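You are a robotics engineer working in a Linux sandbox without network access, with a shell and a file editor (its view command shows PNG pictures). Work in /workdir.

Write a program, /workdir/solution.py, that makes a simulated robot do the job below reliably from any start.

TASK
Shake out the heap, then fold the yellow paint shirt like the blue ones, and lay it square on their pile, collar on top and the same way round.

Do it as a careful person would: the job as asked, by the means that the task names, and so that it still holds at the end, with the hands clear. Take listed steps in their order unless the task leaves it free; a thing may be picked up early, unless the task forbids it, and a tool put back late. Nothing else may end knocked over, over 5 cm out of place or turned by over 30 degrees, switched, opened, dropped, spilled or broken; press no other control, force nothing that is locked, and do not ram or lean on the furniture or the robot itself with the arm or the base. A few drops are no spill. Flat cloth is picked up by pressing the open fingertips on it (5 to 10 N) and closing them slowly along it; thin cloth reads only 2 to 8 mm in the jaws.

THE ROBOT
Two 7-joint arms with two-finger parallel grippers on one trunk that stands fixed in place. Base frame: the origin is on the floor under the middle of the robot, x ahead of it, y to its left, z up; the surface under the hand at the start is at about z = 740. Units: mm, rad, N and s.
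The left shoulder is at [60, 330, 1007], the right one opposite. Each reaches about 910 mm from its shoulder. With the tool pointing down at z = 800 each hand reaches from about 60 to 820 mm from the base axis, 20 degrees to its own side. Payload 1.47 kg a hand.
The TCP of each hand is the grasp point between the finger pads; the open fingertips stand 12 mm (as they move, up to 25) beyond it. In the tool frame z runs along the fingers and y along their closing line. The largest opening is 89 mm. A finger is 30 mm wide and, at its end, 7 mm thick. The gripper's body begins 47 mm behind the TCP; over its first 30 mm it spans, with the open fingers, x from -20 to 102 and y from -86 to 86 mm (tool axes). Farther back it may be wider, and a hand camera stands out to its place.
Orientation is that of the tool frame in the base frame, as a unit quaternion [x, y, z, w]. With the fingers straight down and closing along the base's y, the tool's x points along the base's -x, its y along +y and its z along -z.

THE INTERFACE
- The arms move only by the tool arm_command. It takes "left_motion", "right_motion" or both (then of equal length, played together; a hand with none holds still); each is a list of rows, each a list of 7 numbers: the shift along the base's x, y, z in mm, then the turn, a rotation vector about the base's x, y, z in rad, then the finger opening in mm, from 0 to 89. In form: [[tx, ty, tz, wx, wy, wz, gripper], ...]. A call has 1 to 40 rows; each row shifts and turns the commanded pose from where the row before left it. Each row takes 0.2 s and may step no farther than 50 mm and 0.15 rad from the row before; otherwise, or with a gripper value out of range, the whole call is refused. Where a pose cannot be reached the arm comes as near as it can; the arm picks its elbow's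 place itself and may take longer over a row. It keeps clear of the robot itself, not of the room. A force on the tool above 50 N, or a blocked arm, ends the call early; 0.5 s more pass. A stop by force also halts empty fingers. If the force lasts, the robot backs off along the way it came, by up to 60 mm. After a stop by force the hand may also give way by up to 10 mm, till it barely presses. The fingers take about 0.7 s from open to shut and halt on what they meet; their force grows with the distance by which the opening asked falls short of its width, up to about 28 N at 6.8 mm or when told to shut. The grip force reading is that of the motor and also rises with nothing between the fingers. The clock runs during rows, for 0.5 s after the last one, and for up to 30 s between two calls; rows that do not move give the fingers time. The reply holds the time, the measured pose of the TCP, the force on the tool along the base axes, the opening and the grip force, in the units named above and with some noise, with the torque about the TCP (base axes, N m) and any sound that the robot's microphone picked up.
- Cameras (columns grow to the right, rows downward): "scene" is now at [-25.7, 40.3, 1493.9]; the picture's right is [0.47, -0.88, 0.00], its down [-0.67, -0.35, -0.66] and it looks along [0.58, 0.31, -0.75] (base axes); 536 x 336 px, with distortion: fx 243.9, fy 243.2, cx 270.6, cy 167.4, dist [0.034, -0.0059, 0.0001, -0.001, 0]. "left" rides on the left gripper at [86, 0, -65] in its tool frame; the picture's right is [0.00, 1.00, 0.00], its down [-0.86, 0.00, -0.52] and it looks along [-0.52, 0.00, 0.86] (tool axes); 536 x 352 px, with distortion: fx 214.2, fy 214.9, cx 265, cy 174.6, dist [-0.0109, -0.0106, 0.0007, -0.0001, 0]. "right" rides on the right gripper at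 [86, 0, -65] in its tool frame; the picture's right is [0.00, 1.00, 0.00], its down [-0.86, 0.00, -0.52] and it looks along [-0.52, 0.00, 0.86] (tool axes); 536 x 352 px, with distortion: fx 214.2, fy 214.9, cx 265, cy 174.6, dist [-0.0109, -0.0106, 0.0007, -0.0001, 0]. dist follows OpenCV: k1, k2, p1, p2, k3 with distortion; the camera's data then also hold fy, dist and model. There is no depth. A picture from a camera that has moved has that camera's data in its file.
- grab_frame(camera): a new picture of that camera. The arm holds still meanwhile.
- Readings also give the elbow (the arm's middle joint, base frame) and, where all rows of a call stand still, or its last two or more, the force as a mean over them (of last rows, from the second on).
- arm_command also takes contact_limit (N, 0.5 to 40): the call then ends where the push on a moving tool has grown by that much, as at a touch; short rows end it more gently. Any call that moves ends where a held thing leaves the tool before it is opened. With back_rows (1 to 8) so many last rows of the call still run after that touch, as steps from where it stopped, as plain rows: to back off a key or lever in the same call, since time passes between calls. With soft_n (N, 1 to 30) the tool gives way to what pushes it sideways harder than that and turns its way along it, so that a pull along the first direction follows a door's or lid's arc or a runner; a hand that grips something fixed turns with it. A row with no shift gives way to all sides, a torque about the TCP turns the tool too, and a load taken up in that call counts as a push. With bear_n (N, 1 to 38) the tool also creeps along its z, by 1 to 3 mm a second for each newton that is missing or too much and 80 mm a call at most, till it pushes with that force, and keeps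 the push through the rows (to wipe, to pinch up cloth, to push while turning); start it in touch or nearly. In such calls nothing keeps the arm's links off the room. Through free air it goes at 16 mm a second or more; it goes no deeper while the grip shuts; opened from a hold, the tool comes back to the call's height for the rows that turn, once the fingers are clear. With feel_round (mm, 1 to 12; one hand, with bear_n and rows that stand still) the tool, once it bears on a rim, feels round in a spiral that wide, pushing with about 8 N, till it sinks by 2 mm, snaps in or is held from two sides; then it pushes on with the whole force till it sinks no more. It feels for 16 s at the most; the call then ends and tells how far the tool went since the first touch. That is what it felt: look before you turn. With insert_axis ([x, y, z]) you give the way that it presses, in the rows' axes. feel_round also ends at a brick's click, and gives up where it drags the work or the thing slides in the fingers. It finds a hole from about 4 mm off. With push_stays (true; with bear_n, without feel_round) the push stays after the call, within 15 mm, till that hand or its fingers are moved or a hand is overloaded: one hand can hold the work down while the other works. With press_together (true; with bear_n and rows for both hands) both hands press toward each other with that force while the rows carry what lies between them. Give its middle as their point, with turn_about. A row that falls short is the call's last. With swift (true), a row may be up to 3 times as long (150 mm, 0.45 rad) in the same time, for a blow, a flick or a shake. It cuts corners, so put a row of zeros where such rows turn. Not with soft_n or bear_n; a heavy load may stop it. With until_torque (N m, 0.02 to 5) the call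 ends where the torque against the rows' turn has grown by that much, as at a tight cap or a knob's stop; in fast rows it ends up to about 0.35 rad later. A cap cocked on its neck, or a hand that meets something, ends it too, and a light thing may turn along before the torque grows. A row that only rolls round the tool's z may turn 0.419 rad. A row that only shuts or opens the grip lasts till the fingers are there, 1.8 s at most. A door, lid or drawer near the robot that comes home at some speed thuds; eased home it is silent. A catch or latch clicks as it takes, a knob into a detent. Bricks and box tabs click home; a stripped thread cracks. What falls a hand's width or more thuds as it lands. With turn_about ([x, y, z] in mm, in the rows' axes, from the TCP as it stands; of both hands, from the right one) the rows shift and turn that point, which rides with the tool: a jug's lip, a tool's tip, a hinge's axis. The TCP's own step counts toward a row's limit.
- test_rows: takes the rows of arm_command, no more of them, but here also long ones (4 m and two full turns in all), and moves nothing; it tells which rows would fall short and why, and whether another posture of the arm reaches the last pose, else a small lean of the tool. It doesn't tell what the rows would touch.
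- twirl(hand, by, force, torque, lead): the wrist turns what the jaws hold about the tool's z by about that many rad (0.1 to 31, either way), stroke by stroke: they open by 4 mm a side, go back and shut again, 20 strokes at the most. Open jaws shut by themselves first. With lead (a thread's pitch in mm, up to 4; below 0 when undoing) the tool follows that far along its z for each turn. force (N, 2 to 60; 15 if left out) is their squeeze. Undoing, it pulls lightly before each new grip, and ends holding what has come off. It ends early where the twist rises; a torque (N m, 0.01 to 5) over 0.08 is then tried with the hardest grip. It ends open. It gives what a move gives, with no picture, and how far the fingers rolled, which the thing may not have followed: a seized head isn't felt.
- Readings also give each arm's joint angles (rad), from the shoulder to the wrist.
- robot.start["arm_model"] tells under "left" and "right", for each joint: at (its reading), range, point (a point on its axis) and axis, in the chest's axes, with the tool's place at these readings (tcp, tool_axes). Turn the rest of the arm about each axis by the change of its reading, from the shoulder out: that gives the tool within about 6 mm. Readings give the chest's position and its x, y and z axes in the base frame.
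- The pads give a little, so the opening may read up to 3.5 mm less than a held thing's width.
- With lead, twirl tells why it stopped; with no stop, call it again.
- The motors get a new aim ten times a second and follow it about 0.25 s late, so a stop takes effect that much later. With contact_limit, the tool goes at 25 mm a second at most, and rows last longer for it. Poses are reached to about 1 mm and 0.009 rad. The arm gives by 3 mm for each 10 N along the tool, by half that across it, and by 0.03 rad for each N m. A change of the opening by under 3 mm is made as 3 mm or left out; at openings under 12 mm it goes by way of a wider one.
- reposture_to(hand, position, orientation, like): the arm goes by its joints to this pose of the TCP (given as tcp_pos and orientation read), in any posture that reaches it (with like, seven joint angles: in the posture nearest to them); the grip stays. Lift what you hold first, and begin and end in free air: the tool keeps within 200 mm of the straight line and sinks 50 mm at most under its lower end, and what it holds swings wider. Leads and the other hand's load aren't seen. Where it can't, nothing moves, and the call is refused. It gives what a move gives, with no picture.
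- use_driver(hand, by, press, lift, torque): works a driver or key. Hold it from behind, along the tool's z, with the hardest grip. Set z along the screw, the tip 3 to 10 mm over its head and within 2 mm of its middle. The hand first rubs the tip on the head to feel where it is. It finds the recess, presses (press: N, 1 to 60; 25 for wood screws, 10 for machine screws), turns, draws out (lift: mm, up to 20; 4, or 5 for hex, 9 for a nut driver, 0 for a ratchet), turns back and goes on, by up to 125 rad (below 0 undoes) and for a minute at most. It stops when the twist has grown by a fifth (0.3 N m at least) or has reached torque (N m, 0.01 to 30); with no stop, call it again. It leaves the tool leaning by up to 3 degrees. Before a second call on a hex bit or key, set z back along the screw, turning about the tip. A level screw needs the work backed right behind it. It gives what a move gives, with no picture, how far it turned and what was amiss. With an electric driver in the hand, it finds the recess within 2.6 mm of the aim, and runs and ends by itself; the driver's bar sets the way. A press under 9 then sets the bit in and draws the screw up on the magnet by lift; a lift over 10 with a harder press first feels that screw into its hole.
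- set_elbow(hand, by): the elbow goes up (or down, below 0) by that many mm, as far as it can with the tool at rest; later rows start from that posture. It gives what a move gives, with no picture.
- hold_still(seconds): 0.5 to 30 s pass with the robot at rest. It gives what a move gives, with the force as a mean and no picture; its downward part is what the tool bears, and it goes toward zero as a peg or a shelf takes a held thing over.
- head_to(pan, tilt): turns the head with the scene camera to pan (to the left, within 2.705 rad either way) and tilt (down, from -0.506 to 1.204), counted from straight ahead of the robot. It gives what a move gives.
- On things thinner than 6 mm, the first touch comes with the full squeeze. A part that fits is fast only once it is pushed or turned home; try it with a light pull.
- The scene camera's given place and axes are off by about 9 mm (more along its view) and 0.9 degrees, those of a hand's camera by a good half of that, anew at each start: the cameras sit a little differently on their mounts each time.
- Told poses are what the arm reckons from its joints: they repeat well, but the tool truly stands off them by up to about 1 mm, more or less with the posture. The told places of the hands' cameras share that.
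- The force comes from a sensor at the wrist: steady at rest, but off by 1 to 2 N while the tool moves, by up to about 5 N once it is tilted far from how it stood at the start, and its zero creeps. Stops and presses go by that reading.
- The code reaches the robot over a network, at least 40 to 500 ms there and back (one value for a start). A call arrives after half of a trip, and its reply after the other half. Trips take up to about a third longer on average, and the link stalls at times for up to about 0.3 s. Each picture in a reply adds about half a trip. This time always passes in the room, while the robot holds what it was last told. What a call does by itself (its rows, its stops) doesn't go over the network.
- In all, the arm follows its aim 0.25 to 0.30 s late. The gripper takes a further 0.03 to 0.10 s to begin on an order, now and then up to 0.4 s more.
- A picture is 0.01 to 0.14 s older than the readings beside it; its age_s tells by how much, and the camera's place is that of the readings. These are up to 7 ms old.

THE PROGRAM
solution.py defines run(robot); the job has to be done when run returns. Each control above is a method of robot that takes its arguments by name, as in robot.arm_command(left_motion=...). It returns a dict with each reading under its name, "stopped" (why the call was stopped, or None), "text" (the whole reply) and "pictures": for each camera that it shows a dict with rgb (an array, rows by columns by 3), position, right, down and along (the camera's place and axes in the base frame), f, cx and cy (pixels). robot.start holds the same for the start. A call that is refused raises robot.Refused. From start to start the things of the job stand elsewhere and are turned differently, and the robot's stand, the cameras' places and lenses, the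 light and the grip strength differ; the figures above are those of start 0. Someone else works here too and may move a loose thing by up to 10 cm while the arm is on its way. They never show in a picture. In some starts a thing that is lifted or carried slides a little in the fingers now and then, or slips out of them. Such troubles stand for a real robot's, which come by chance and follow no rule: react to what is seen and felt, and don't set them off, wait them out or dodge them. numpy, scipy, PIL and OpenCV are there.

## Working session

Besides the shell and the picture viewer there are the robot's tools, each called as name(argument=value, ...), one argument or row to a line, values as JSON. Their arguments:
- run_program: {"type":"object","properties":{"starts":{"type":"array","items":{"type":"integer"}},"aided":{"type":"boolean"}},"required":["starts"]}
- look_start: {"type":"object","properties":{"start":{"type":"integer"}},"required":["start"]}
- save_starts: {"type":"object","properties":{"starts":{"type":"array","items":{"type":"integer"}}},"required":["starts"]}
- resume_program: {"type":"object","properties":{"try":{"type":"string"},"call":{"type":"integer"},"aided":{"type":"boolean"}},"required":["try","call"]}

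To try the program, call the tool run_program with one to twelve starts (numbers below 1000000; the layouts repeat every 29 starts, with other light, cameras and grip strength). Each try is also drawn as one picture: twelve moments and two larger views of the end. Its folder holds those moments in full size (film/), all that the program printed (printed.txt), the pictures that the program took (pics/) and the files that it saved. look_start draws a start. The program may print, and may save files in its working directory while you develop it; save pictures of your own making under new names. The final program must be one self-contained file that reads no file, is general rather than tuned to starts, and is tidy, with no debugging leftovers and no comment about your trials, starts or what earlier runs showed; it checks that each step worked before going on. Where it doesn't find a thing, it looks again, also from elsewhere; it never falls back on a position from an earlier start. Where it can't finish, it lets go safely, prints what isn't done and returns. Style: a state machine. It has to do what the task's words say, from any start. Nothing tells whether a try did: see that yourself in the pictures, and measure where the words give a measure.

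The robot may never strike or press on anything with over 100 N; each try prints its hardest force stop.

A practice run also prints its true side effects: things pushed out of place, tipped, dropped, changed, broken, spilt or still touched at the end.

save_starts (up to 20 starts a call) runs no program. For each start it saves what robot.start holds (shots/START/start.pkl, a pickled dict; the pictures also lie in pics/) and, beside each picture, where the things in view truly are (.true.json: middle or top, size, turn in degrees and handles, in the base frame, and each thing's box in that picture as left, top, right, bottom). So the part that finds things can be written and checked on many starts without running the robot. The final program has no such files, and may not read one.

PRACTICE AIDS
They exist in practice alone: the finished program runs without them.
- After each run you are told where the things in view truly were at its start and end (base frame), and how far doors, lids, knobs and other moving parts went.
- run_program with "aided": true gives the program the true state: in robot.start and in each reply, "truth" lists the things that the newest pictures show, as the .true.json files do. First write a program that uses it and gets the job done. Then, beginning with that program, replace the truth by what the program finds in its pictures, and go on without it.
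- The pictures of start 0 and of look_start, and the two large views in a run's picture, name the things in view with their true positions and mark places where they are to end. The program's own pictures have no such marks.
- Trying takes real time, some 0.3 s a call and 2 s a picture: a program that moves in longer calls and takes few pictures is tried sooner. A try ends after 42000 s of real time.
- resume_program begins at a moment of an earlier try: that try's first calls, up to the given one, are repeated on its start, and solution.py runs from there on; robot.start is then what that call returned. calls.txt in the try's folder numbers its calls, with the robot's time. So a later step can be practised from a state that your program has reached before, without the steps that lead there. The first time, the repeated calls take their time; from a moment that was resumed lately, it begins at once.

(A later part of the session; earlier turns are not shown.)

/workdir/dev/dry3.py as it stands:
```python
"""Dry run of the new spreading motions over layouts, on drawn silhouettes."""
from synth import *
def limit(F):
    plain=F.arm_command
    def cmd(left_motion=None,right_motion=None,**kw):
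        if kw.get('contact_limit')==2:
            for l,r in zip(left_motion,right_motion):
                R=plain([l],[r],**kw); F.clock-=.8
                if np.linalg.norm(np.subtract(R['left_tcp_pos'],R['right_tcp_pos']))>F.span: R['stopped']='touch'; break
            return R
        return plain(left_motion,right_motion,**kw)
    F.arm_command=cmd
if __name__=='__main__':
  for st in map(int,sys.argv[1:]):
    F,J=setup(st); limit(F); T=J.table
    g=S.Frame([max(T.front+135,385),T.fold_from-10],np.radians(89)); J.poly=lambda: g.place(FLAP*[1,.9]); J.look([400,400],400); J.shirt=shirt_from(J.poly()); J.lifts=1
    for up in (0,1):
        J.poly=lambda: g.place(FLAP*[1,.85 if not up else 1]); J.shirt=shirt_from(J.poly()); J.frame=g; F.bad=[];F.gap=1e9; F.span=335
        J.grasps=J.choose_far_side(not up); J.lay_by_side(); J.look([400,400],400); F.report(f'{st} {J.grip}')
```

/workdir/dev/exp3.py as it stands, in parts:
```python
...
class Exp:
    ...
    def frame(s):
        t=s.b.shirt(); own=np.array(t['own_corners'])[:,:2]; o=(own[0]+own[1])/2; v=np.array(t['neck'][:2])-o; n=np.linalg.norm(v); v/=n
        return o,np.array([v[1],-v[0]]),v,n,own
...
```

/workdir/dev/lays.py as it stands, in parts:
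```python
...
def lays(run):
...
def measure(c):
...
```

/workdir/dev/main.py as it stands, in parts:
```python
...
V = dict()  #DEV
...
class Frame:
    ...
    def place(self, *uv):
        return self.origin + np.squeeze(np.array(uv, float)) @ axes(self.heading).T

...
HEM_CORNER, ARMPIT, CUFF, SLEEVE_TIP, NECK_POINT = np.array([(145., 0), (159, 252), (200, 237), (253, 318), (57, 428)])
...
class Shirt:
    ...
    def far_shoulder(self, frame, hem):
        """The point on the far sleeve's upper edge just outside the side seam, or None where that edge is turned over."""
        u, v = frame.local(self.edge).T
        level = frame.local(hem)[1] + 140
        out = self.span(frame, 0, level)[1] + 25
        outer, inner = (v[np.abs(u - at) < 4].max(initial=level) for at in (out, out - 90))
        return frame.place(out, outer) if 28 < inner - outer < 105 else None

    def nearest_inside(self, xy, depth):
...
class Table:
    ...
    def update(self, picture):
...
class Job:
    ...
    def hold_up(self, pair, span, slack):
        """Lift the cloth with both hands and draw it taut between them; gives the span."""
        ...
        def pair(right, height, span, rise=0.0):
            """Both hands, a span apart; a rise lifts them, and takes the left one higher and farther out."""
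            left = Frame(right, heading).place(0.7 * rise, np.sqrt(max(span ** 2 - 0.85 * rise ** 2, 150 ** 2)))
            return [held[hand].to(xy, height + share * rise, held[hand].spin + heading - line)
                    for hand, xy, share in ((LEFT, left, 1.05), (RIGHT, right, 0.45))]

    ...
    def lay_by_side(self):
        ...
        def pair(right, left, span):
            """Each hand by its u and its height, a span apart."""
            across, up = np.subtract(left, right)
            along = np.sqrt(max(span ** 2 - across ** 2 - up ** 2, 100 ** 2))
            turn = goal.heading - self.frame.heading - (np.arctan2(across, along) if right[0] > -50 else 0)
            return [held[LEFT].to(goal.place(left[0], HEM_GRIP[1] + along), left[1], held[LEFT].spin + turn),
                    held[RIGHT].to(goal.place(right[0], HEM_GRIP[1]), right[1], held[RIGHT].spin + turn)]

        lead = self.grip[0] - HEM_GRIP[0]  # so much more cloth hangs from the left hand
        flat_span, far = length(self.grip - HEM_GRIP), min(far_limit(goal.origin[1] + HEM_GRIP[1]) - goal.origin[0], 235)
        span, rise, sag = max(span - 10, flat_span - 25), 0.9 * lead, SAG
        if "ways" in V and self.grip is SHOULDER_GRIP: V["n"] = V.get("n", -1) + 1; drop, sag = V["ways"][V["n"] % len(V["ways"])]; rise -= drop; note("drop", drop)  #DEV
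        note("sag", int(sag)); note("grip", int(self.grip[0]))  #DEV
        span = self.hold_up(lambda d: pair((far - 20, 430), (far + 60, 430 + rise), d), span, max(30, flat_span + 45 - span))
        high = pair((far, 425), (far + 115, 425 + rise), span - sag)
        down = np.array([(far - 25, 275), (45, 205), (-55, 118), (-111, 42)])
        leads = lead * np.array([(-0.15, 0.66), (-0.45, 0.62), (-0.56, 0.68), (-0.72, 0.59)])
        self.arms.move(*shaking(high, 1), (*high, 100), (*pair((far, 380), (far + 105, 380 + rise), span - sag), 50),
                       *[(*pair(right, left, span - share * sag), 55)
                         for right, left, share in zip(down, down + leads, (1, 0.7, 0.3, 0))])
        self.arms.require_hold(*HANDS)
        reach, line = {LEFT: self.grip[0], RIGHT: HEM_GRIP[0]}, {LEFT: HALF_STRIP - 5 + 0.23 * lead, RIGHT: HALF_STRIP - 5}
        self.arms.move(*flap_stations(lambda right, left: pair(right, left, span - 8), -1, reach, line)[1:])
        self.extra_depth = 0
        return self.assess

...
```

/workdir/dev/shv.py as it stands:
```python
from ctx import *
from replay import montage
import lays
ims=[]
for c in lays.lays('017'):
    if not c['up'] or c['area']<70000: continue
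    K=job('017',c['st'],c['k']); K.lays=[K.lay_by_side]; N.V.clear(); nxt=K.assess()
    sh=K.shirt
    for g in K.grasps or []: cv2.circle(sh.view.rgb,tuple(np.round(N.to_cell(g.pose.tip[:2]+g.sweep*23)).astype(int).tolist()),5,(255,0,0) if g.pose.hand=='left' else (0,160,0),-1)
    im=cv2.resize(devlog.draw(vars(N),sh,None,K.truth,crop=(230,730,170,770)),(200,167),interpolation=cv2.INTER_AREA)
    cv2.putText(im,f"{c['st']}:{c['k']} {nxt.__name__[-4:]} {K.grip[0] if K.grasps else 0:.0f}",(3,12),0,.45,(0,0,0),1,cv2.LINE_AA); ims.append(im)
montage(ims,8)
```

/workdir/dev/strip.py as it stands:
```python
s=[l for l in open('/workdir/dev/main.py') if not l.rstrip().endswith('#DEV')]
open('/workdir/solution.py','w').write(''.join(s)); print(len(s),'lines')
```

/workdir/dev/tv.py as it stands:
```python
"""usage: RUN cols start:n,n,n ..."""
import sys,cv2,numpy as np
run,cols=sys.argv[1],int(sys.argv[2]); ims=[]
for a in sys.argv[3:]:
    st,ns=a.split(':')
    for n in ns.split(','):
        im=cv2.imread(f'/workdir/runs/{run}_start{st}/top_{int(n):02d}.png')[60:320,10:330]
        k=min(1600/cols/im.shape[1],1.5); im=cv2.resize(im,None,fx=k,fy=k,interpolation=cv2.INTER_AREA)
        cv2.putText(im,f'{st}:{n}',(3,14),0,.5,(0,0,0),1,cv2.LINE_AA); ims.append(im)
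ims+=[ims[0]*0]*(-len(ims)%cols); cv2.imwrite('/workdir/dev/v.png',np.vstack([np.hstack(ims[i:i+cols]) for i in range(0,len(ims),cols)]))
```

View /workdir/dev/v.png

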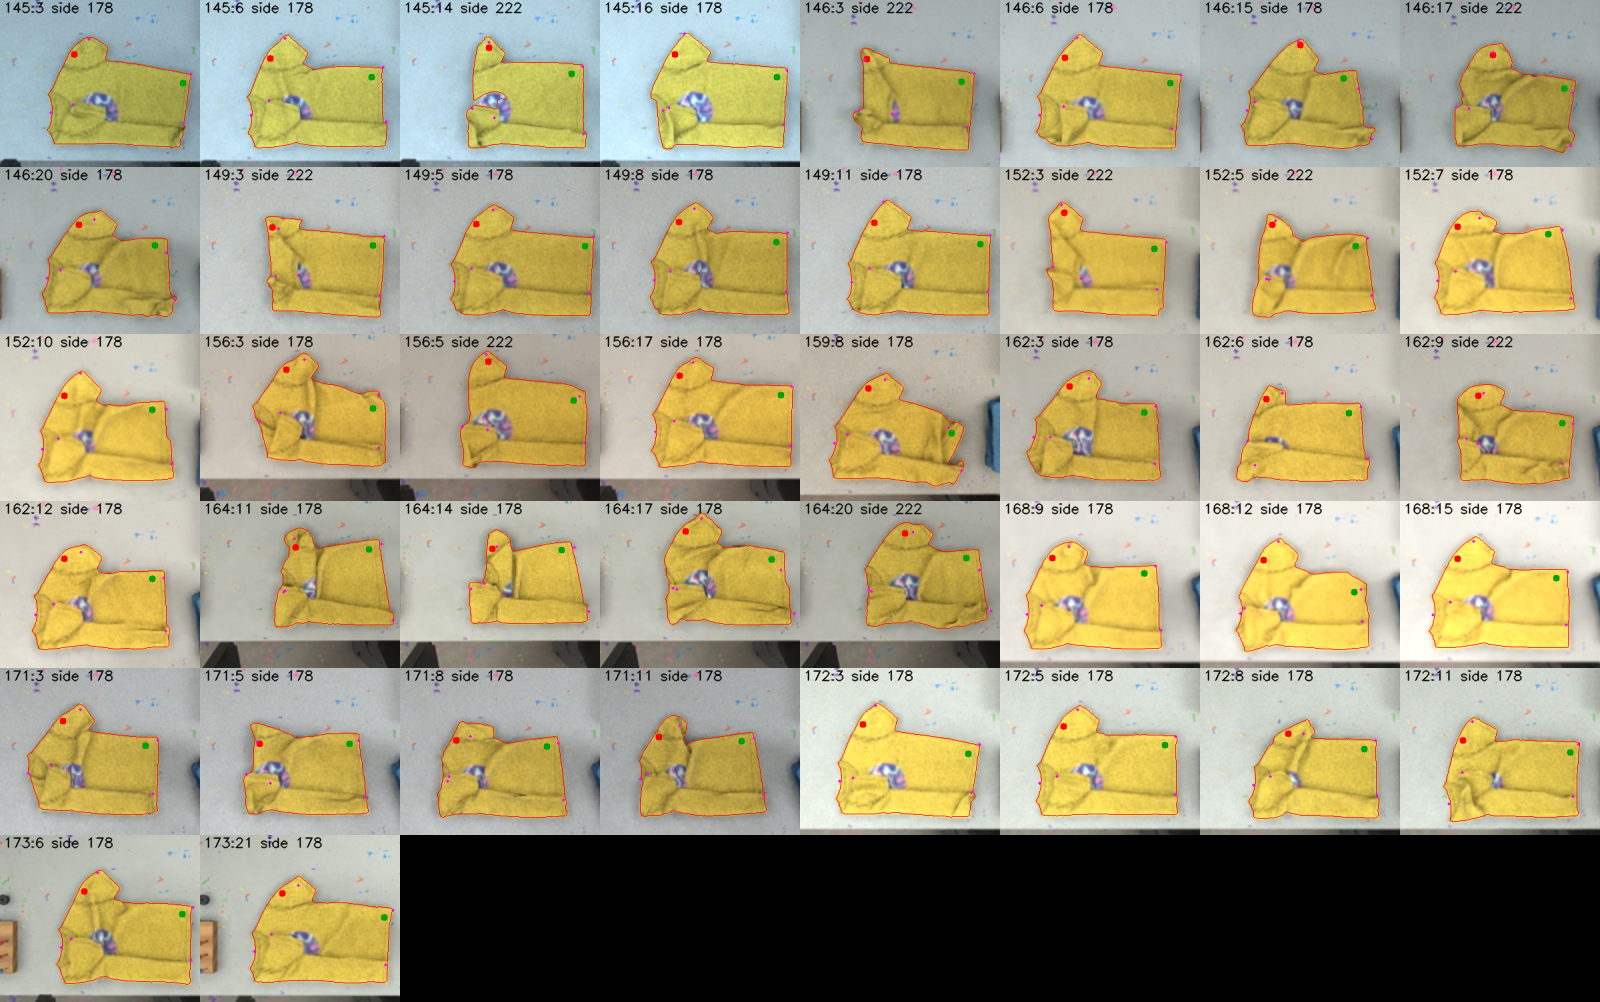

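```bash
cd /workdir/dev; python - <<'E'
s=open('main.py').read()
def rep(a,b):
    global s
    assert s.count(a)==1,(s.count(a),a); s=s.replace(a,b)
rep('''        outer, inner = (v[np.abs(u - at) < 4].max(initial=level) for at in (out, out - 90))
        return frame.place(out, outer) if 28 < inner - outer < 105 else None
''','''        root, body = (v[(np.abs(u - at) < 4) & (v > level)] for at in (out, out - 90))
        whole = len(root) and np.ptp(root) > 88 and 28 < body.max(initial=level) - root.max() < 105
        return frame.place(out, root.max()) if whole else None
''')
rep('''        span = self.hold_up(lambda d: pair((far - 20, 430), (far + 60, 430 + rise), d), span, max(30, flat_span + 45 - span))
        high = pair((far, 425), (far + 115, 425 + rise), span - sag)
''','''        top = self.grip[0] + SLEEVE_TIP[0] + 40
        span = self.hold_up(lambda d: pair((far - 20, top - rise), (far + 60, top), d), span, max(30, flat_span + 45 - span))
        high, low = (pair((far, up - rise), (far + out, up), span - sag) for out, up in ((115, top), (105, top - 45)))
''')
rep("(*pair((far, 380), (far + 105, 380 + rise), span - sag), 50),","(*low, 50),")
open('main.py','w').write(s)
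s=open('dry3.py').read()
s=s.replace("from synth import *","import sys; sys.path.insert(0,'/workdir/dev'); import main; sys.modules['solution']=main; main.V['ways']=[(35,5)]\nfrom synth import *")
open('dry3.py','w').write(s)
E
cat > variants.py <<'E'
def choose(s,V,robot):
    w=[(0,30),(35,5),(35,30),(0,5)]; k=s%4
    V.update(flips=7,ways=w[k:]+w[:k],limit=345)
E
python dry3.py 0 14 24 26 | cut -c1-170; python strip.py; awk 'length>125' ../solution.py; python shv.py; cp main.py ../solution.py; cp main.py exp11.py
python -c "
for s in (174,178,181,186,188,191,193,197,200,201,175,211): print(s,s%29,s%4,end=' | ')"
```

```text
0 [222. 312.] clock 23 gap 108(move:4/9:L24R22) {'left': [-0.3, 2.2], 'right': [-2.1, -0.2]}  bad 0
0 [178. 342.] clock 19 gap 138(move:5/6:L24R22) {'left': [-0.3, 1.2], 'right': [-0.7, -0.2]}  bad 0
14 [222. 312.] clock 23 gap 129(move:4/6:L25R22) {'left': [-0.3, 2.2], 'right': [-2.1, -0.1]}  bad 0
14 [178. 342.] clock 19 gap 134(move:1/6:L24R22) {'left': [-0.3, 1.1], 'right': [-0.8, -0.1]}  bad 0
24 [222. 312.] clock 23 gap 106(move:4/9:L24R22) {'left': [-0.2, 2.3], 'right': [-2.2, -0.2]}  bad 0
24 [178. 342.] clock 19 gap 136(move:5/6:L24R22) {'left': [-0.3, 1.2], 'right': [-0.7, -0.2]}  bad 0
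26 [222. 312.] clock 23 gap 129(move:2/11:L31R28) {'left': [-0.3, 2.3], 'right': [-2.1, -0.1]}  bad 0
26 [178. 342.] clock 19 gap 134(move:2/11:L32R28) {'left': [-0.3, 1.1], 'right': [-0.8, -0.1]}  bad 0
1202 lines
174 0 2 | 178 4 2 | 181 7 1 | 186 12 2 | 188 14 0 | 191 17 3 | 193 19 1 | 197 23 1 | 200 26 0 | 201 27 1 | 175 1 3 | 211 8 3 | 
```

run_program(
  starts=[174,178,181,186,188,191,193,197,200,201,175,211],
  aided=true,
)

```text
start 174: the program ran to its end; ended at 350 s after 121 calls; force stops 0; side effects: none; picture: runs/018_start174/film.png
truly, at the start (base frame, mm): yellow paint shirt middle [528.0, 429.0, 772.0], its own corners (two of the hem, then the upper outer ends) [[449.0, 425.0, 741.0], [521.0, 433.0, 741.0], [577.0, 331.0, 741.0], [473.0, 506.0, 741.0]], the middle of its top edge [612.0, 407.0, 745.0], 20% lying open; folded paint shirt middle [397.0, 31.0, 771.0], turned -97.0 degrees; folded paint shirt middle [407.0, 28.0, 750.0], turned -99.0 degrees; shirt basket middle [741.0, 3.0, 782.0], turned -178.0 degrees
truly, at the end (base frame, mm): yellow paint shirt middle [386.0, 40.0, 798.0], its own corners (two of the hem, then the upper outer ends) [[449.0, 89.0, 783.0], [446.0, -29.0, 788.0], [474.0, 35.0, 793.0], [413.0, 64.0, 800.0]], the middle of its top edge [511.0, 41.0, 783.0], 28% lying open; folded paint shirt middle [397.0, 31.0, 771.0], turned -97.0 degrees; folded paint shirt middle [407.0, 28.0, 750.0], turned -99.0 degrees
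On the pile: 176 x 238 mm, edges within 9 mm, 8 mm sticking out.
Done.
survey shake_out shake lay_by_ends lay_by_side lay_by_side lay_by_side lay_by_side lay_by_side lay_by_side lay_by_side lay_by_side fold_far_side fold_in_half stack hanging laid inspect

start 178: the program ran to its end; ended at 366 s after 128 calls; force stops 0; side effects: none; picture: runs/018_start178/film.png
truly, at the start (base frame, mm): yellow paint shirt middle [472.0, 411.0, 772.0], its own corners (two of the hem, then the upper outer ends) [[551.0, 416.0, 741.0], [479.0, 407.0, 741.0], [422.0, 509.0, 741.0], [527.0, 334.0, 741.0]], the middle of its top edge [388.0, 433.0, 745.0], 20% lying open; folded paint shirt middle [370.0, 17.0, 771.0], turned -92.0 degrees; folded paint shirt middle [380.0, 18.0, 750.0], turned -95.0 degrees; shirt basket middle [690.0, -5.0, 782.0], turned -180.0 degrees
truly, at the end (base frame, mm): yellow paint shirt middle [391.0, 444.0, 750.0], its own corners (two of the hem, then the upper outer ends) [[340.0, 209.0, 743.0], [484.0, 248.0, 742.0], [556.0, 524.0, 746.0], [381.0, 548.0, 756.0]], the middle of its top edge [327.0, 534.0, 743.0], 57% lying open; folded paint shirt middle [370.0, 17.0, 771.0], turned -92.0 degrees; folded paint shirt middle [380.0, 18.0, 750.0], turned -95.0 degrees
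Not done: the yellow shirt does not lie neatly folded and square on the pile.
survey shake_out shake lay_by_ends lay_by_side lay_by_side lay_by_side lay_by_side lay_by_side lay_by_side lay_by_side lay_by_side lay_by_side lay_by_side lay_by_side give_up

start 181: the program ran to its end; ended at 352 s after 134 calls; force stops 0; side effects: none; picture: runs/018_start181/film.png
truly, at the start (base frame, mm): yellow paint shirt middle [478.0, 429.0, 772.0], its own corners (two of the hem, then the upper outer ends) [[399.0, 425.0, 741.0], [471.0, 433.0, 741.0], [527.0, 331.0, 741.0], [423.0, 506.0, 741.0]], the middle of its top edge [562.0, 407.0, 745.0], 20% lying open; folded paint shirt middle [361.0, 88.0, 771.0], turned -92.0 degrees; folded paint shirt middle [371.0, 89.0, 750.0], turned -95.0 degrees; shirt basket middle [695.0, 27.0, 782.0], turned 179.0 degrees; thick pin middle [364.0, 835.0, 774.0], turned 90.0 degrees; thin pin middle [286.0, 835.0, 774.0], turned 90.0 degrees; thick pin middle [325.0, 836.0, 774.0], turned 90.0 degrees
truly, at the end (base frame, mm): yellow paint shirt middle [416.0, 592.0, 757.0], its own corners (two of the hem, then the upper outer ends) [[456.0, 683.0, 742.0], [416.0, 506.0, 751.0], [427.0, 511.0, 751.0], [478.0, 679.0, 741.0]], the middle of its top edge [535.0, 662.0, 742.0], 33% lying open; folded paint shirt middle [361.0, 88.0, 771.0], turned -92.0 degrees; folded paint shirt middle [371.0, 89.0, 750.0], turned -95.0 degrees
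On the pile: 192 x 232 mm, edges within 16 mm, 7 mm sticking out.
Not done: the yellow shirt does not lie neatly folded and square on the pile.
survey shake_out shake lay_by_ends lay_by_side lay_by_side lay_by_side lay_by_side lay_by_side lay_by_side lay_by_side lay_by_side fold_far_side fold_in_half stack hanging laid inspect start_over shake_out pick_up shake give_up

start 186: the program ran to its end; ended at 417 s after 163 calls; force stops 0; side effects: none; picture: runs/018_start186/film.png
truly, at the start (base frame, mm): yellow paint shirt middle [478.0, 429.0, 772.0], its own corners (two of the hem, then the upper outer ends) [[399.0, 425.0, 741.0], [471.0, 433.0, 741.0], [527.0, 331.0, 741.0], [423.0, 506.0, 741.0]], the middle of its top edge [562.0, 407.0, 745.0], 20% lying open; folded paint shirt middle [365.0, 35.0, 771.0], turned -74.0 degrees; folded paint shirt middle [374.0, 47.0, 750.0], turned -76.0 degrees; shirt basket middle [689.0, 40.0, 782.0], turned -179.0 degrees; thin pin middle [286.0, 835.0, 774.0], turned 90.0 degrees
truly, at the end (base frame, mm): yellow paint shirt middle [364.0, 31.0, 797.0], its own corners (two of the hem, then the upper outer ends) [[409.0, 111.0, 783.0], [434.0, -11.0, 786.0], [439.0, 48.0, 800.0], [407.0, 25.0, 787.0]], the middle of its top edge [479.0, 68.0, 778.0], 30% lying open; folded paint shirt middle [364.0, 34.0, 771.0], turned -74.0 degrees; folded paint shirt middle [373.0, 46.0, 750.0], turned -76.0 degrees
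On the pile: 197 x 236 mm, edges within 12 mm, 4 mm sticking out.
Done.
survey shake_out shake lay_by_ends lay_by_side lay_by_side lay_by_side lay_by_side lay_by_side lay_by_side lay_by_side lay_by_side lay_by_side lay_by_side lay_by_side lay_by_side fold_far_side fold_in_half stack hanging laid inspect

start 188: the program ran to its end; ended at 361 s after 140 calls; force stops 0; side effects: none; picture: runs/018_start188/film.png
truly, at the start (base frame, mm): yellow paint shirt middle [522.0, 411.0, 772.0], its own corners (two of the hem, then the upper outer ends) [[601.0, 415.0, 741.0], [529.0, 407.0, 741.0], [473.0, 509.0, 741.0], [577.0, 334.0, 741.0]], the middle of its top edge [438.0, 433.0, 745.0], 20% lying open; folded paint shirt middle [425.0, 120.0, 771.0], turned -92.0 degrees; folded paint shirt middle [435.0, 121.0, 750.0], turned -95.0 degrees; thin pin middle [336.0, 835.0, 774.0], turned 90.0 degrees; thick pin middle [375.0, 836.0, 774.0], turned 90.0 degrees; thick pin middle [414.0, 835.0, 774.0], turned 90.0 degrees; thin pin middle [415.0, 876.0, 774.0], turned 90.0 degrees; thin pin middle [455.0, 876.0, 774.0], turned 90.0 degrees; thick pin middle [335.0, 876.0, 774.0], turned 90.0 degrees; pin block middle [395.0, 855.0, 753.0], turned -90.0 degrees; guide peg middle [374.0, 875.0, 765.0], turned 90.0 degrees; clamp knob middle [535.0, 855.0, 749.0], turned 90.0 degrees
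truly, at the end (base frame, mm): yellow paint shirt middle [458.0, 468.0, 749.0], its own corners (two of the hem, then the upper outer ends) [[465.0, 273.0, 742.0], [300.0, 282.0, 750.0], [540.0, 442.0, 747.0], [573.0, 551.0, 744.0]], the middle of its top edge [518.0, 659.0, 753.0], 49% lying open; folded paint shirt middle [422.0, 121.0, 771.0], turned -92.0 degrees; folded paint shirt middle [432.0, 122.0, 750.0], turned -94.0 degrees
On the pile: 204 x 241 mm, edges within 20 mm, 4 mm sticking out.
Not done: the yellow shirt does not lie neatly folded and square on the pile.
survey shake_out shake lay_by_ends lay_by_side lay_by_side lay_by_side lay_by_side lay_by_side lay_by_side lay_by_side lay_by_side fold_far_side fold_in_half stack hanging laid inspect start_over shake_out pick_up shake lay_by_ends give_up

start 191: the program ran to its end; ended at 365 s after 128 calls; force stops 0; side effects: none; picture: runs/018_start191/film.png
truly, at the start (base frame, mm): yellow paint shirt middle [478.0, 429.0, 772.0], its own corners (two of the hem, then the upper outer ends) [[399.0, 425.0, 741.0], [471.0, 433.0, 741.0], [527.0, 331.0, 741.0], [423.0, 506.0, 741.0]], the middle of its top edge [562.0, 407.0, 745.0], 20% lying open; folded paint shirt middle [360.0, 92.0, 771.0], turned -81.0 degrees; folded paint shirt middle [371.0, 103.0, 750.0], turned -84.0 degrees; shirt basket middle [686.0, 5.0, 782.0], turned -180.0 degrees; thick pin middle [364.0, 835.0, 774.0], turned 90.0 degrees; thick pin middle [325.0, 836.0, 774.0], turned 90.0 degrees; thin pin middle [286.0, 835.0, 774.0], turned 90.0 degrees
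truly, at the end (base frame, mm): yellow paint shirt middle [386.0, 448.0, 749.0], its own corners (two of the hem, then the upper outer ends) [[333.0, 269.0, 746.0], [379.0, 265.0, 742.0], [586.0, 447.0, 750.0], [418.0, 590.0, 745.0]], the middle of its top edge [403.0, 620.0, 742.0], 58% lying open; folded paint shirt middle [360.0, 92.0, 771.0], turned -81.0 degrees; folded paint shirt middle [371.0, 103.0, 750.0], turned -84.0 degrees
Not done: the yellow shirt does not lie neatly folded and square on the pile.
survey shake_out shake lay_by_ends lay_by_side lay_by_side lay_by_side lay_by_side lay_by_side lay_by_side lay_by_side lay_by_side lay_by_side lay_by_side lay_by_side give_up

start 193: the program ran to its end; ended at 307 s after 120 calls; force stops 0; side effects: none; picture: runs/018_start193/film.png
truly, at the start (base frame, mm): yellow paint shirt middle [578.0, 379.0, 772.0], its own corners (two of the hem, then the upper outer ends) [[499.0, 375.0, 741.0], [571.0, 383.0, 741.0], [627.0, 281.0, 741.0], [523.0, 456.0, 741.0]], the middle of its top edge [662.0, 357.0, 745.0], 20% lying open; folded paint shirt middle [466.0, -38.0, 771.0], turned -97.0 degrees; folded paint shirt middle [476.0, -42.0, 750.0], turned -99.0 degrees; thin pin middle [386.0, 785.0, 774.0], turned 90.0 degrees; thick pin middle [425.0, 786.0, 774.0], turned 90.0 degrees; shirt basket middle [793.0, -39.0, 782.0], turned 180.0 degrees; thick pin middle [464.0, 785.0, 774.0], turned 90.0 degrees; thick pin middle [385.0, 826.0, 774.0], turned 90.0 degrees; thin pin middle [465.0, 826.0, 774.0], turned 90.0 degrees
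truly, at the end (base frame, mm): yellow paint shirt middle [456.0, -35.0, 797.0], its own corners (two of the hem, then the upper outer ends) [[538.0, 20.0, 783.0], [500.0, -99.0, 786.0], [505.0, -25.0, 809.0], [486.0, -59.0, 792.0]], the middle of its top edge [577.0, -60.0, 783.0], 29% lying open; folded paint shirt middle [464.0, -38.0, 771.0], turned -97.0 degrees; folded paint shirt middle [474.0, -42.0, 750.0], turned -100.0 degrees
On the pile: 190 x 237 mm, edges within 9 mm, 4 mm sticking out.
Done.
survey shake_out shake lay_by_ends lay_by_side lay_by_side lay_by_side lay_by_side lay_by_side lay_by_side lay_by_side lay_by_side fold_far_side fold_in_half stack hanging laid inspect

start 197: the program ran to its end; ended at 370 s after 118 calls; force stops 0; side effects: none; picture: runs/018_start197/film.png
truly, at the start (base frame, mm): yellow paint shirt middle [528.0, 429.0, 772.0], its own corners (two of the hem, then the upper outer ends) [[449.0, 425.0, 741.0], [521.0, 433.0, 741.0], [577.0, 331.0, 741.0], [473.0, 506.0, 741.0]], the middle of its top edge [612.0, 407.0, 745.0], 20% lying open; folded paint shirt middle [419.0, 89.0, 771.0], turned -76.0 degrees; folded paint shirt middle [429.0, 101.0, 750.0], turned -79.0 degrees
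truly, at the end (base frame, mm): yellow paint shirt middle [398.0, 495.0, 747.0], its own corners (two of the hem, then the upper outer ends) [[493.0, 283.0, 752.0], [313.0, 288.0, 745.0], [406.0, 609.0, 765.0], [594.0, 563.0, 741.0]], the middle of its top edge [374.0, 684.0, 742.0], 66% lying open; folded paint shirt middle [419.0, 89.0, 771.0], turned -76.0 degrees; folded paint shirt middle [429.0, 101.0, 750.0], turned -79.0 degrees
Not done: the yellow shirt does not lie neatly folded and square on the pile.
survey shake_out shake lay_by_ends lay_by_side lay_by_side lay_by_side lay_by_side lay_by_side lay_by_side lay_by_side lay_by_side lay_by_side lay_by_side give_up

start 200: the program ran to its end; ended at 346 s after 129 calls; force stops 0; side effects: none; picture: runs/018_start200/film.png
truly, at the start (base frame, mm): yellow paint shirt middle [472.0, 411.0, 772.0], its own corners (two of the hem, then the upper outer ends) [[551.0, 415.0, 741.0], [479.0, 407.0, 741.0], [423.0, 509.0, 741.0], [527.0, 334.0, 741.0]], the middle of its top edge [388.0, 433.0, 745.0], 20% lying open; folded paint shirt middle [369.0, 85.0, 771.0], turned -72.0 degrees; folded paint shirt middle [378.0, 95.0, 750.0], turned -74.0 degrees; shirt basket middle [697.0, 10.0, 782.0], turned 179.0 degrees
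truly, at the end (base frame, mm): yellow paint shirt middle [403.0, 495.0, 748.0], its own corners (two of the hem, then the upper outer ends) [[312.0, 290.0, 745.0], [503.0, 306.0, 743.0], [567.0, 547.0, 748.0], [412.0, 600.0, 745.0]], the middle of its top edge [386.0, 670.0, 742.0], 63% lying open; folded paint shirt middle [369.0, 85.0, 771.0], turned -72.0 degrees; folded paint shirt middle [378.0, 95.0, 750.0], turned -74.0 degrees
Not done: the yellow shirt does not lie neatly folded and square on the pile.
survey shake_out shake lay_by_ends lay_by_side lay_by_side lay_by_side lay_by_side lay_by_side lay_by_side lay_by_side lay_by_side lay_by_side lay_by_side lay_by_side give_up

start 201: the program ran to its end; ended at 366 s after 138 calls; force stops 0; side effects: none; picture: runs/018_start201/film.png
truly, at the start (base frame, mm): yellow paint shirt middle [522.0, 411.0, 772.0], its own corners (two of the hem, then the upper outer ends) [[601.0, 416.0, 741.0], [529.0, 407.0, 741.0], [472.0, 509.0, 741.0], [577.0, 334.0, 741.0]], the middle of its top edge [438.0, 433.0, 745.0], 20% lying open; folded paint shirt middle [393.0, 72.0, 771.0], turned -90.0 degrees; folded paint shirt middle [403.0, 75.0, 750.0], turned -93.0 degrees; shirt basket middle [736.0, 32.0, 782.0], turned 180.0 degrees; thick pin middle [414.0, 835.0, 774.0], turned 90.0 degrees; thick pin middle [375.0, 836.0, 774.0], turned 90.0 degrees; thin pin middle [336.0, 835.0, 774.0], turned 90.0 degrees; thin pin middle [415.0, 876.0, 774.0], turned 90.0 degrees
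truly, at the end (base frame, mm): yellow paint shirt middle [406.0, 445.0, 747.0], its own corners (two of the hem, then the upper outer ends) [[498.0, 229.0, 744.0], [344.0, 249.0, 747.0], [428.0, 570.0, 757.0], [601.0, 501.0, 741.0]], the middle of its top edge [393.0, 628.0, 742.0], 67% lying open; folded paint shirt middle [393.0, 72.0, 771.0], turned -90.0 degrees; folded paint shirt middle [403.0, 75.0, 750.0], turned -93.0 degrees
Not done: the yellow shirt does not lie neatly folded and square on the pile.
survey shake_out shake lay_by_ends lay_by_side lay_by_side lay_by_side lay_by_side lay_by_side lay_by_side lay_by_side lay_by_side lay_by_side lay_by_side lay_by_side lay_by_side give_up

start 175: the program ran to its end; ended at 355 s after 138 calls; force stops 0; side effects: none; picture: runs/018_start175/film.png
truly, at the start (base frame, mm): yellow paint shirt middle [472.0, 361.0, 772.0], its own corners (two of the hem, then the upper outer ends) [[551.0, 366.0, 741.0], [479.0, 357.0, 741.0], [422.0, 459.0, 741.0], [527.0, 284.0, 741.0]], the middle of its top edge [388.0, 383.0, 745.0], 20% lying open; folded paint shirt middle [361.0, 66.0, 771.0], turned -78.0 degrees; folded paint shirt middle [371.0, 78.0, 750.0], turned -80.0 degrees; shirt basket middle [690.0, -41.0, 782.0], turned 178.0 degrees; thick pin middle [364.0, 785.0, 774.0], turned 90.0 degrees; thin pin middle [286.0, 785.0, 774.0], turned 90.0 degrees; thick pin middle [325.0, 786.0, 774.0], turned 90.0 degrees; thin pin middle [365.0, 826.0, 774.0], turned 90.0 degrees; thin pin middle [405.0, 826.0, 774.0], turned 90.0 degrees
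truly, at the end (base frame, mm): yellow paint shirt middle [395.0, 474.0, 748.0], its own corners (two of the hem, then the upper outer ends) [[495.0, 274.0, 742.0], [308.0, 273.0, 743.0], [411.0, 562.0, 753.0], [579.0, 552.0, 741.0]], the middle of its top edge [346.0, 661.0, 742.0], 62% lying open; folded paint shirt middle [361.0, 66.0, 771.0], turned -78.0 degrees; folded paint shirt middle [371.0, 78.0, 750.0], turned -80.0 degrees; shirt basket middle [690.0, -41.0, 782.0], turned 178.0 degrees
Not done: the yellow shirt does not lie neatly folded and square on the pile.
survey shake_out shake lay_by_ends lay_by_side lay_by_side lay_by_side lay_by_side lay_by_side lay_by_side lay_by_side lay_by_side lay_by_side lay_by_side lay_by_side lay_by_side give_up

start 211: the program ran to its end; ended at 302 s after 121 calls; force stops 0; side effects: none; picture: runs/018_start211/film.png
truly, at the start (base frame, mm): yellow paint shirt middle [522.0, 411.0, 772.0], its own corners (two of the hem, then the upper outer ends) [[601.0, 416.0, 741.0], [529.0, 407.0, 741.0], [472.0, 509.0, 741.0], [577.0, 334.0, 741.0]], the middle of its top edge [438.0, 433.0, 745.0], 20% lying open; folded paint shirt middle [397.0, 62.0, 771.0], turned -85.0 degrees; folded paint shirt middle [409.0, 69.0, 750.0], turned -87.0 degrees; shirt basket middle [742.0, 1.0, 782.0], turned -179.0 degrees
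truly, at the end (base frame, mm): yellow paint shirt middle [388.0, 72.0, 796.0], its own corners (two of the hem, then the upper outer ends) [[447.0, 156.0, 783.0], [466.0, 49.0, 783.0], [459.0, 114.0, 793.0], [412.0, 53.0, 791.0]], the middle of its top edge [501.0, 85.0, 783.0], 27% lying open; folded paint shirt middle [397.0, 62.0, 771.0], turned -85.0 degrees; folded paint shirt middle [409.0, 69.0, 750.0], turned -87.0 degrees
On the pile: 175 x 222 mm, edges within 6 mm, 7 mm sticking out.
Done.
survey shake_out shake lay_by_ends lay_by_side lay_by_side lay_by_side lay_by_side lay_by_side lay_by_side lay_by_side lay_by_side fold_far_side fold_in_half stack hanging laid inspect
```

```bash
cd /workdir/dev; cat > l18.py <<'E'
from lays import *
A=[c for c in lays(sys.argv[1]) if measure(c)]
f=lambda v:' '.join('%4.0f'%x for x in v)
for c in A:
    c['grip']=int([n for n in c['notes'] if n.startswith('grip')][0][5:]); d=[n for n in c['notes'] if n.startswith('drop')]; c['drop']=int(d[0][5:]) if d else -1
if __name__=='__main__':
  print('id     drop sag far dL span | hang neck | hang sleeve | landed hem | sleeve | neck | near | shares')
  for c in sorted([c for c in A if c['grip']<200],key=lambda c:(c['drop'],c['sag'],c['st'])):
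    print('%3d:%-2d %s %2d %2d %3.0f %3.0f %3.0f|%s|%s|%s|%s|%s|%s|%s %s'%(c['st'],c['k'],'uD'[1-c['up']],c['drop'],c['sag'],c['far'],c['dL'],c['span'],f(c['hneck']),f(c['hsl']),f(c['fhem']),f(c['fsl']),f(c['fneck']),f(c['near'][[0,2,4]]),' '.join('%.0f'%min(9,x*10) for x in c['shares']),'FLAT'*c['flat']))
  for st in sorted({c['st'] for c in A}): print(st,' '.join('%d%s%s%s'%(c['k'],'S' if c['grip']<200 else 't','u' if c['up'] else 'D','*'*c['flat']) for c in A if c['st']==st))
E
python l18.py 018
```

```text
id     drop sag far dL span | hang neck | hang sleeve | landed hem | sleeve | neck | near | shares
174:8  D  0  5 234  59 362|  -7   44 -205|   5  -67 -438| 140   -6| 206  291| -10  404|  86   83   71|9 9 9 9 FLAT
175:6  D  0  5 192  57 353|  15   46 -214|  -9  -49 -446| 139   -5| 176  309| -11  404|  90   90   79|9 9 8 9 FLAT
178:6  D  0  5 234  54 345|  10   64 -202| -30  -52 -430| 138   -8| 147  313|  -6  408|  90   88   80|9 9 6 9 
181:10 D  0  5 184  46 364|  -8   43 -212| -11  -85 -438| 141    7| 197  279|  -0  408|  68   80   82|9 9 8 9 FLAT
186:12 D  0  5 198  52 372| -11   25 -227| -35  -85 -441| 139    1| 155  281|  12  399|  96   83   69|9 9 5 9 
191:4  D  0  5 171  63 375|  -1   26 -195|   1  -63 -431| 131   16| 217  308| -17  416|  90   88   79|9 9 9 9 FLAT
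193:10 D  0  5 194  60 372|   1   33 -213|  -1  -68 -445| 141    3| 219  296|  -8  413|  84   89   86|9 9 9 9 FLAT
197:10 D  0  5 163  64 363|  -1   52 -209| -11  -60 -442| 148    4| 149  323| -12  410| 105   95   80|9 9 5 9 
211:6  D  0  5 197  49 356|   2   37 -214|  -3  -88 -442| 150   -9| 191  287|   1  410|  90   88   83|9 9 8 9 FLAT
175:8  D  0 30 191  49 360| -10   41 -212|   5  -64 -438| 137   -9| 225  297|  -2  398|  78   87   87|9 9 9 9 FLAT
186:14 D  0 30 195  33 370|  -8   41 -214|  -3  -78 -439| 117  -22| 229  276|   6  393|  78   89   95|9 9 9 9 FLAT
188:4  D  0 30 144  48 370|  -2   39 -213|  -9  -78 -443| 128   -2| 211  302|  -3  410|  90   90   87|9 9 9 7 FLAT
191:8  D  0 30 169  56 374| -14   26 -216| -21 -101 -428|  98   18| 120  264|  -7  382|  31   61   80|4 2 5 9 
200:4  D  0 30 158  38 361|  -0   49 -226|   0  -54 -462| 152  -10| 241  299|   6  408|  95  100  102|9 9 9 9 FLAT
175:12 D 35  5 190  47 357|  -9   25 -203| -31 -132 -413|  69  -20| 209  242|   1  397|  21   71   84|5 3 9 9 
181:6  D 35  5 181  45 355|   4   19 -214| -12 -111 -430| 116  -37| 215  254|   6  394|  73   87   93|9 9 9 9 FLAT
188:10 D 35  5 146  49 361|  -5   28 -217| -28  -97 -432| 126   -1| 180  265|  -3  403|  73   81   81|9 9 8 9 FLAT
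191:12 D 35  5 170  46 377|  -7   12 -210| -27 -146 -417|  92   33| 196  237|   6  400|  23   65   88|4 0 9 9 
193:4  D 35  5 193  39 356|  18   27 -221|  -0 -102 -446| 152  -15| 243  312|   1  411| 102  101  103|9 9 9 9 FLAT
197:4  D 35  5 162  38 359|  -2   45 -214|   9  -69 -451| 148    8| 241  313|  -1  412|  92   90   89|9 9 9 9 FLAT
200:6  D 35  5 157  56 361|  -7   37 -209| -23  -90 -432| 127  -20| 172  269|  -5  398|  87   88   86|9 9 7 9 
201:6  D 35  5 199  45 360|  -3    6 -228| -34 -145 -422| 111  -24| 194  220|  22  391|  61   89  102|9 9 7 9 
174:6  D 35 30 233  52 365|   9   42 -213|   2  -87 -438| 150   -4| 231  317|  -4  414|  99   96   90|9 9 9 9 FLAT
178:4  D 35 30 233  44 370|   1   37 -212|  14  -91 -439| 146    0| 229  311|  -3  420|  87   90   85|9 9 9 9 FLAT
181:8  D 35 30 181  54 359|  -8   37 -201| -12  -87 -424| 123  -20| 200  272|  -4  402|  91   86   81|9 9 8 9 FLAT
186:6  D 35 30 195  54 363|   4   25 -217|   4  -80 -437| 141  -14| 186  286| -10  404|  95   92   84|9 9 7 9 FLAT
193:6  D 35 30 193  49 367|  10   34 -214|   4  -93 -440| 137  -17| 176  289|  -1  409|  96   93   85|9 9 7 9 
197:6  D 35 30 162  54 362| -18   31 -204| -32  -97 -416| 122   -2| 203  272| -11  399|  56   64   69|9 4 9 9 
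200:12 D 35 30 157  58 365| -10   21 -219| -33 -123 -420| 119  -15| 189  247|  -1  394|  80   90   92|9 9 4 9 
174 3tD 4tD* 5tu* 6SD* 7tu 8SD* 9tu 10tD*
175 3tu 4tD 5tu 6SD* 7tu 8SD* 9tu 10tD 11tu 12SD 13tu 14tD
178 3tu* 4SD* 5tu 6SD 7tD 8tD 9tD 10tD 11tD 12tD 13tD
181 3tD 4tD 5tu 6SD* 7tu 8SD* 9tu 10SD*
186 3tu 4tD 5tu* 6SD* 7tu 8tD* 9tu 10tD 11tu 12SD 13tu 14SD*
188 3tu 4SD* 5tu 6tD 7tD 8tD* 9tu 10SD*
191 3tu 4SD* 5tu 6tD 7tu 8SD 9tD 10tD 11tu 12SD 13tu
193 3tu 4SD* 5tu* 6SD 7tD 8tD* 9tu* 10SD*
197 3tu 4SD* 5tu 6SD 7tu 8tD 9tu 10SD 11tD 12tD
200 3tu* 4SD* 5tu 6SD 7tD 8tD 9tD 10tD 11tu 12SD 13tD
201 3tu 4tD 5tu* 6SD 7tu 8tD 9tD 10tD 11tD 12tD 13tD 14tD
211 3tu 4tD 5tu 6SD* 7tD 8tD* 9tu 10tD*
```

```bash
cd /workdir/dev; python tv.py 018 8 178:3,4,5,6,7,8,9,10 201:5,6,7,8,9,10,11,12 200:4,5,6,7,8,9,10,11 211:3,4,5,6,7,8,9,10 175:3,4,5,6,7,8,9,10 186:3,4,7,8,9,10,11,12
```

```text
(no output)
```

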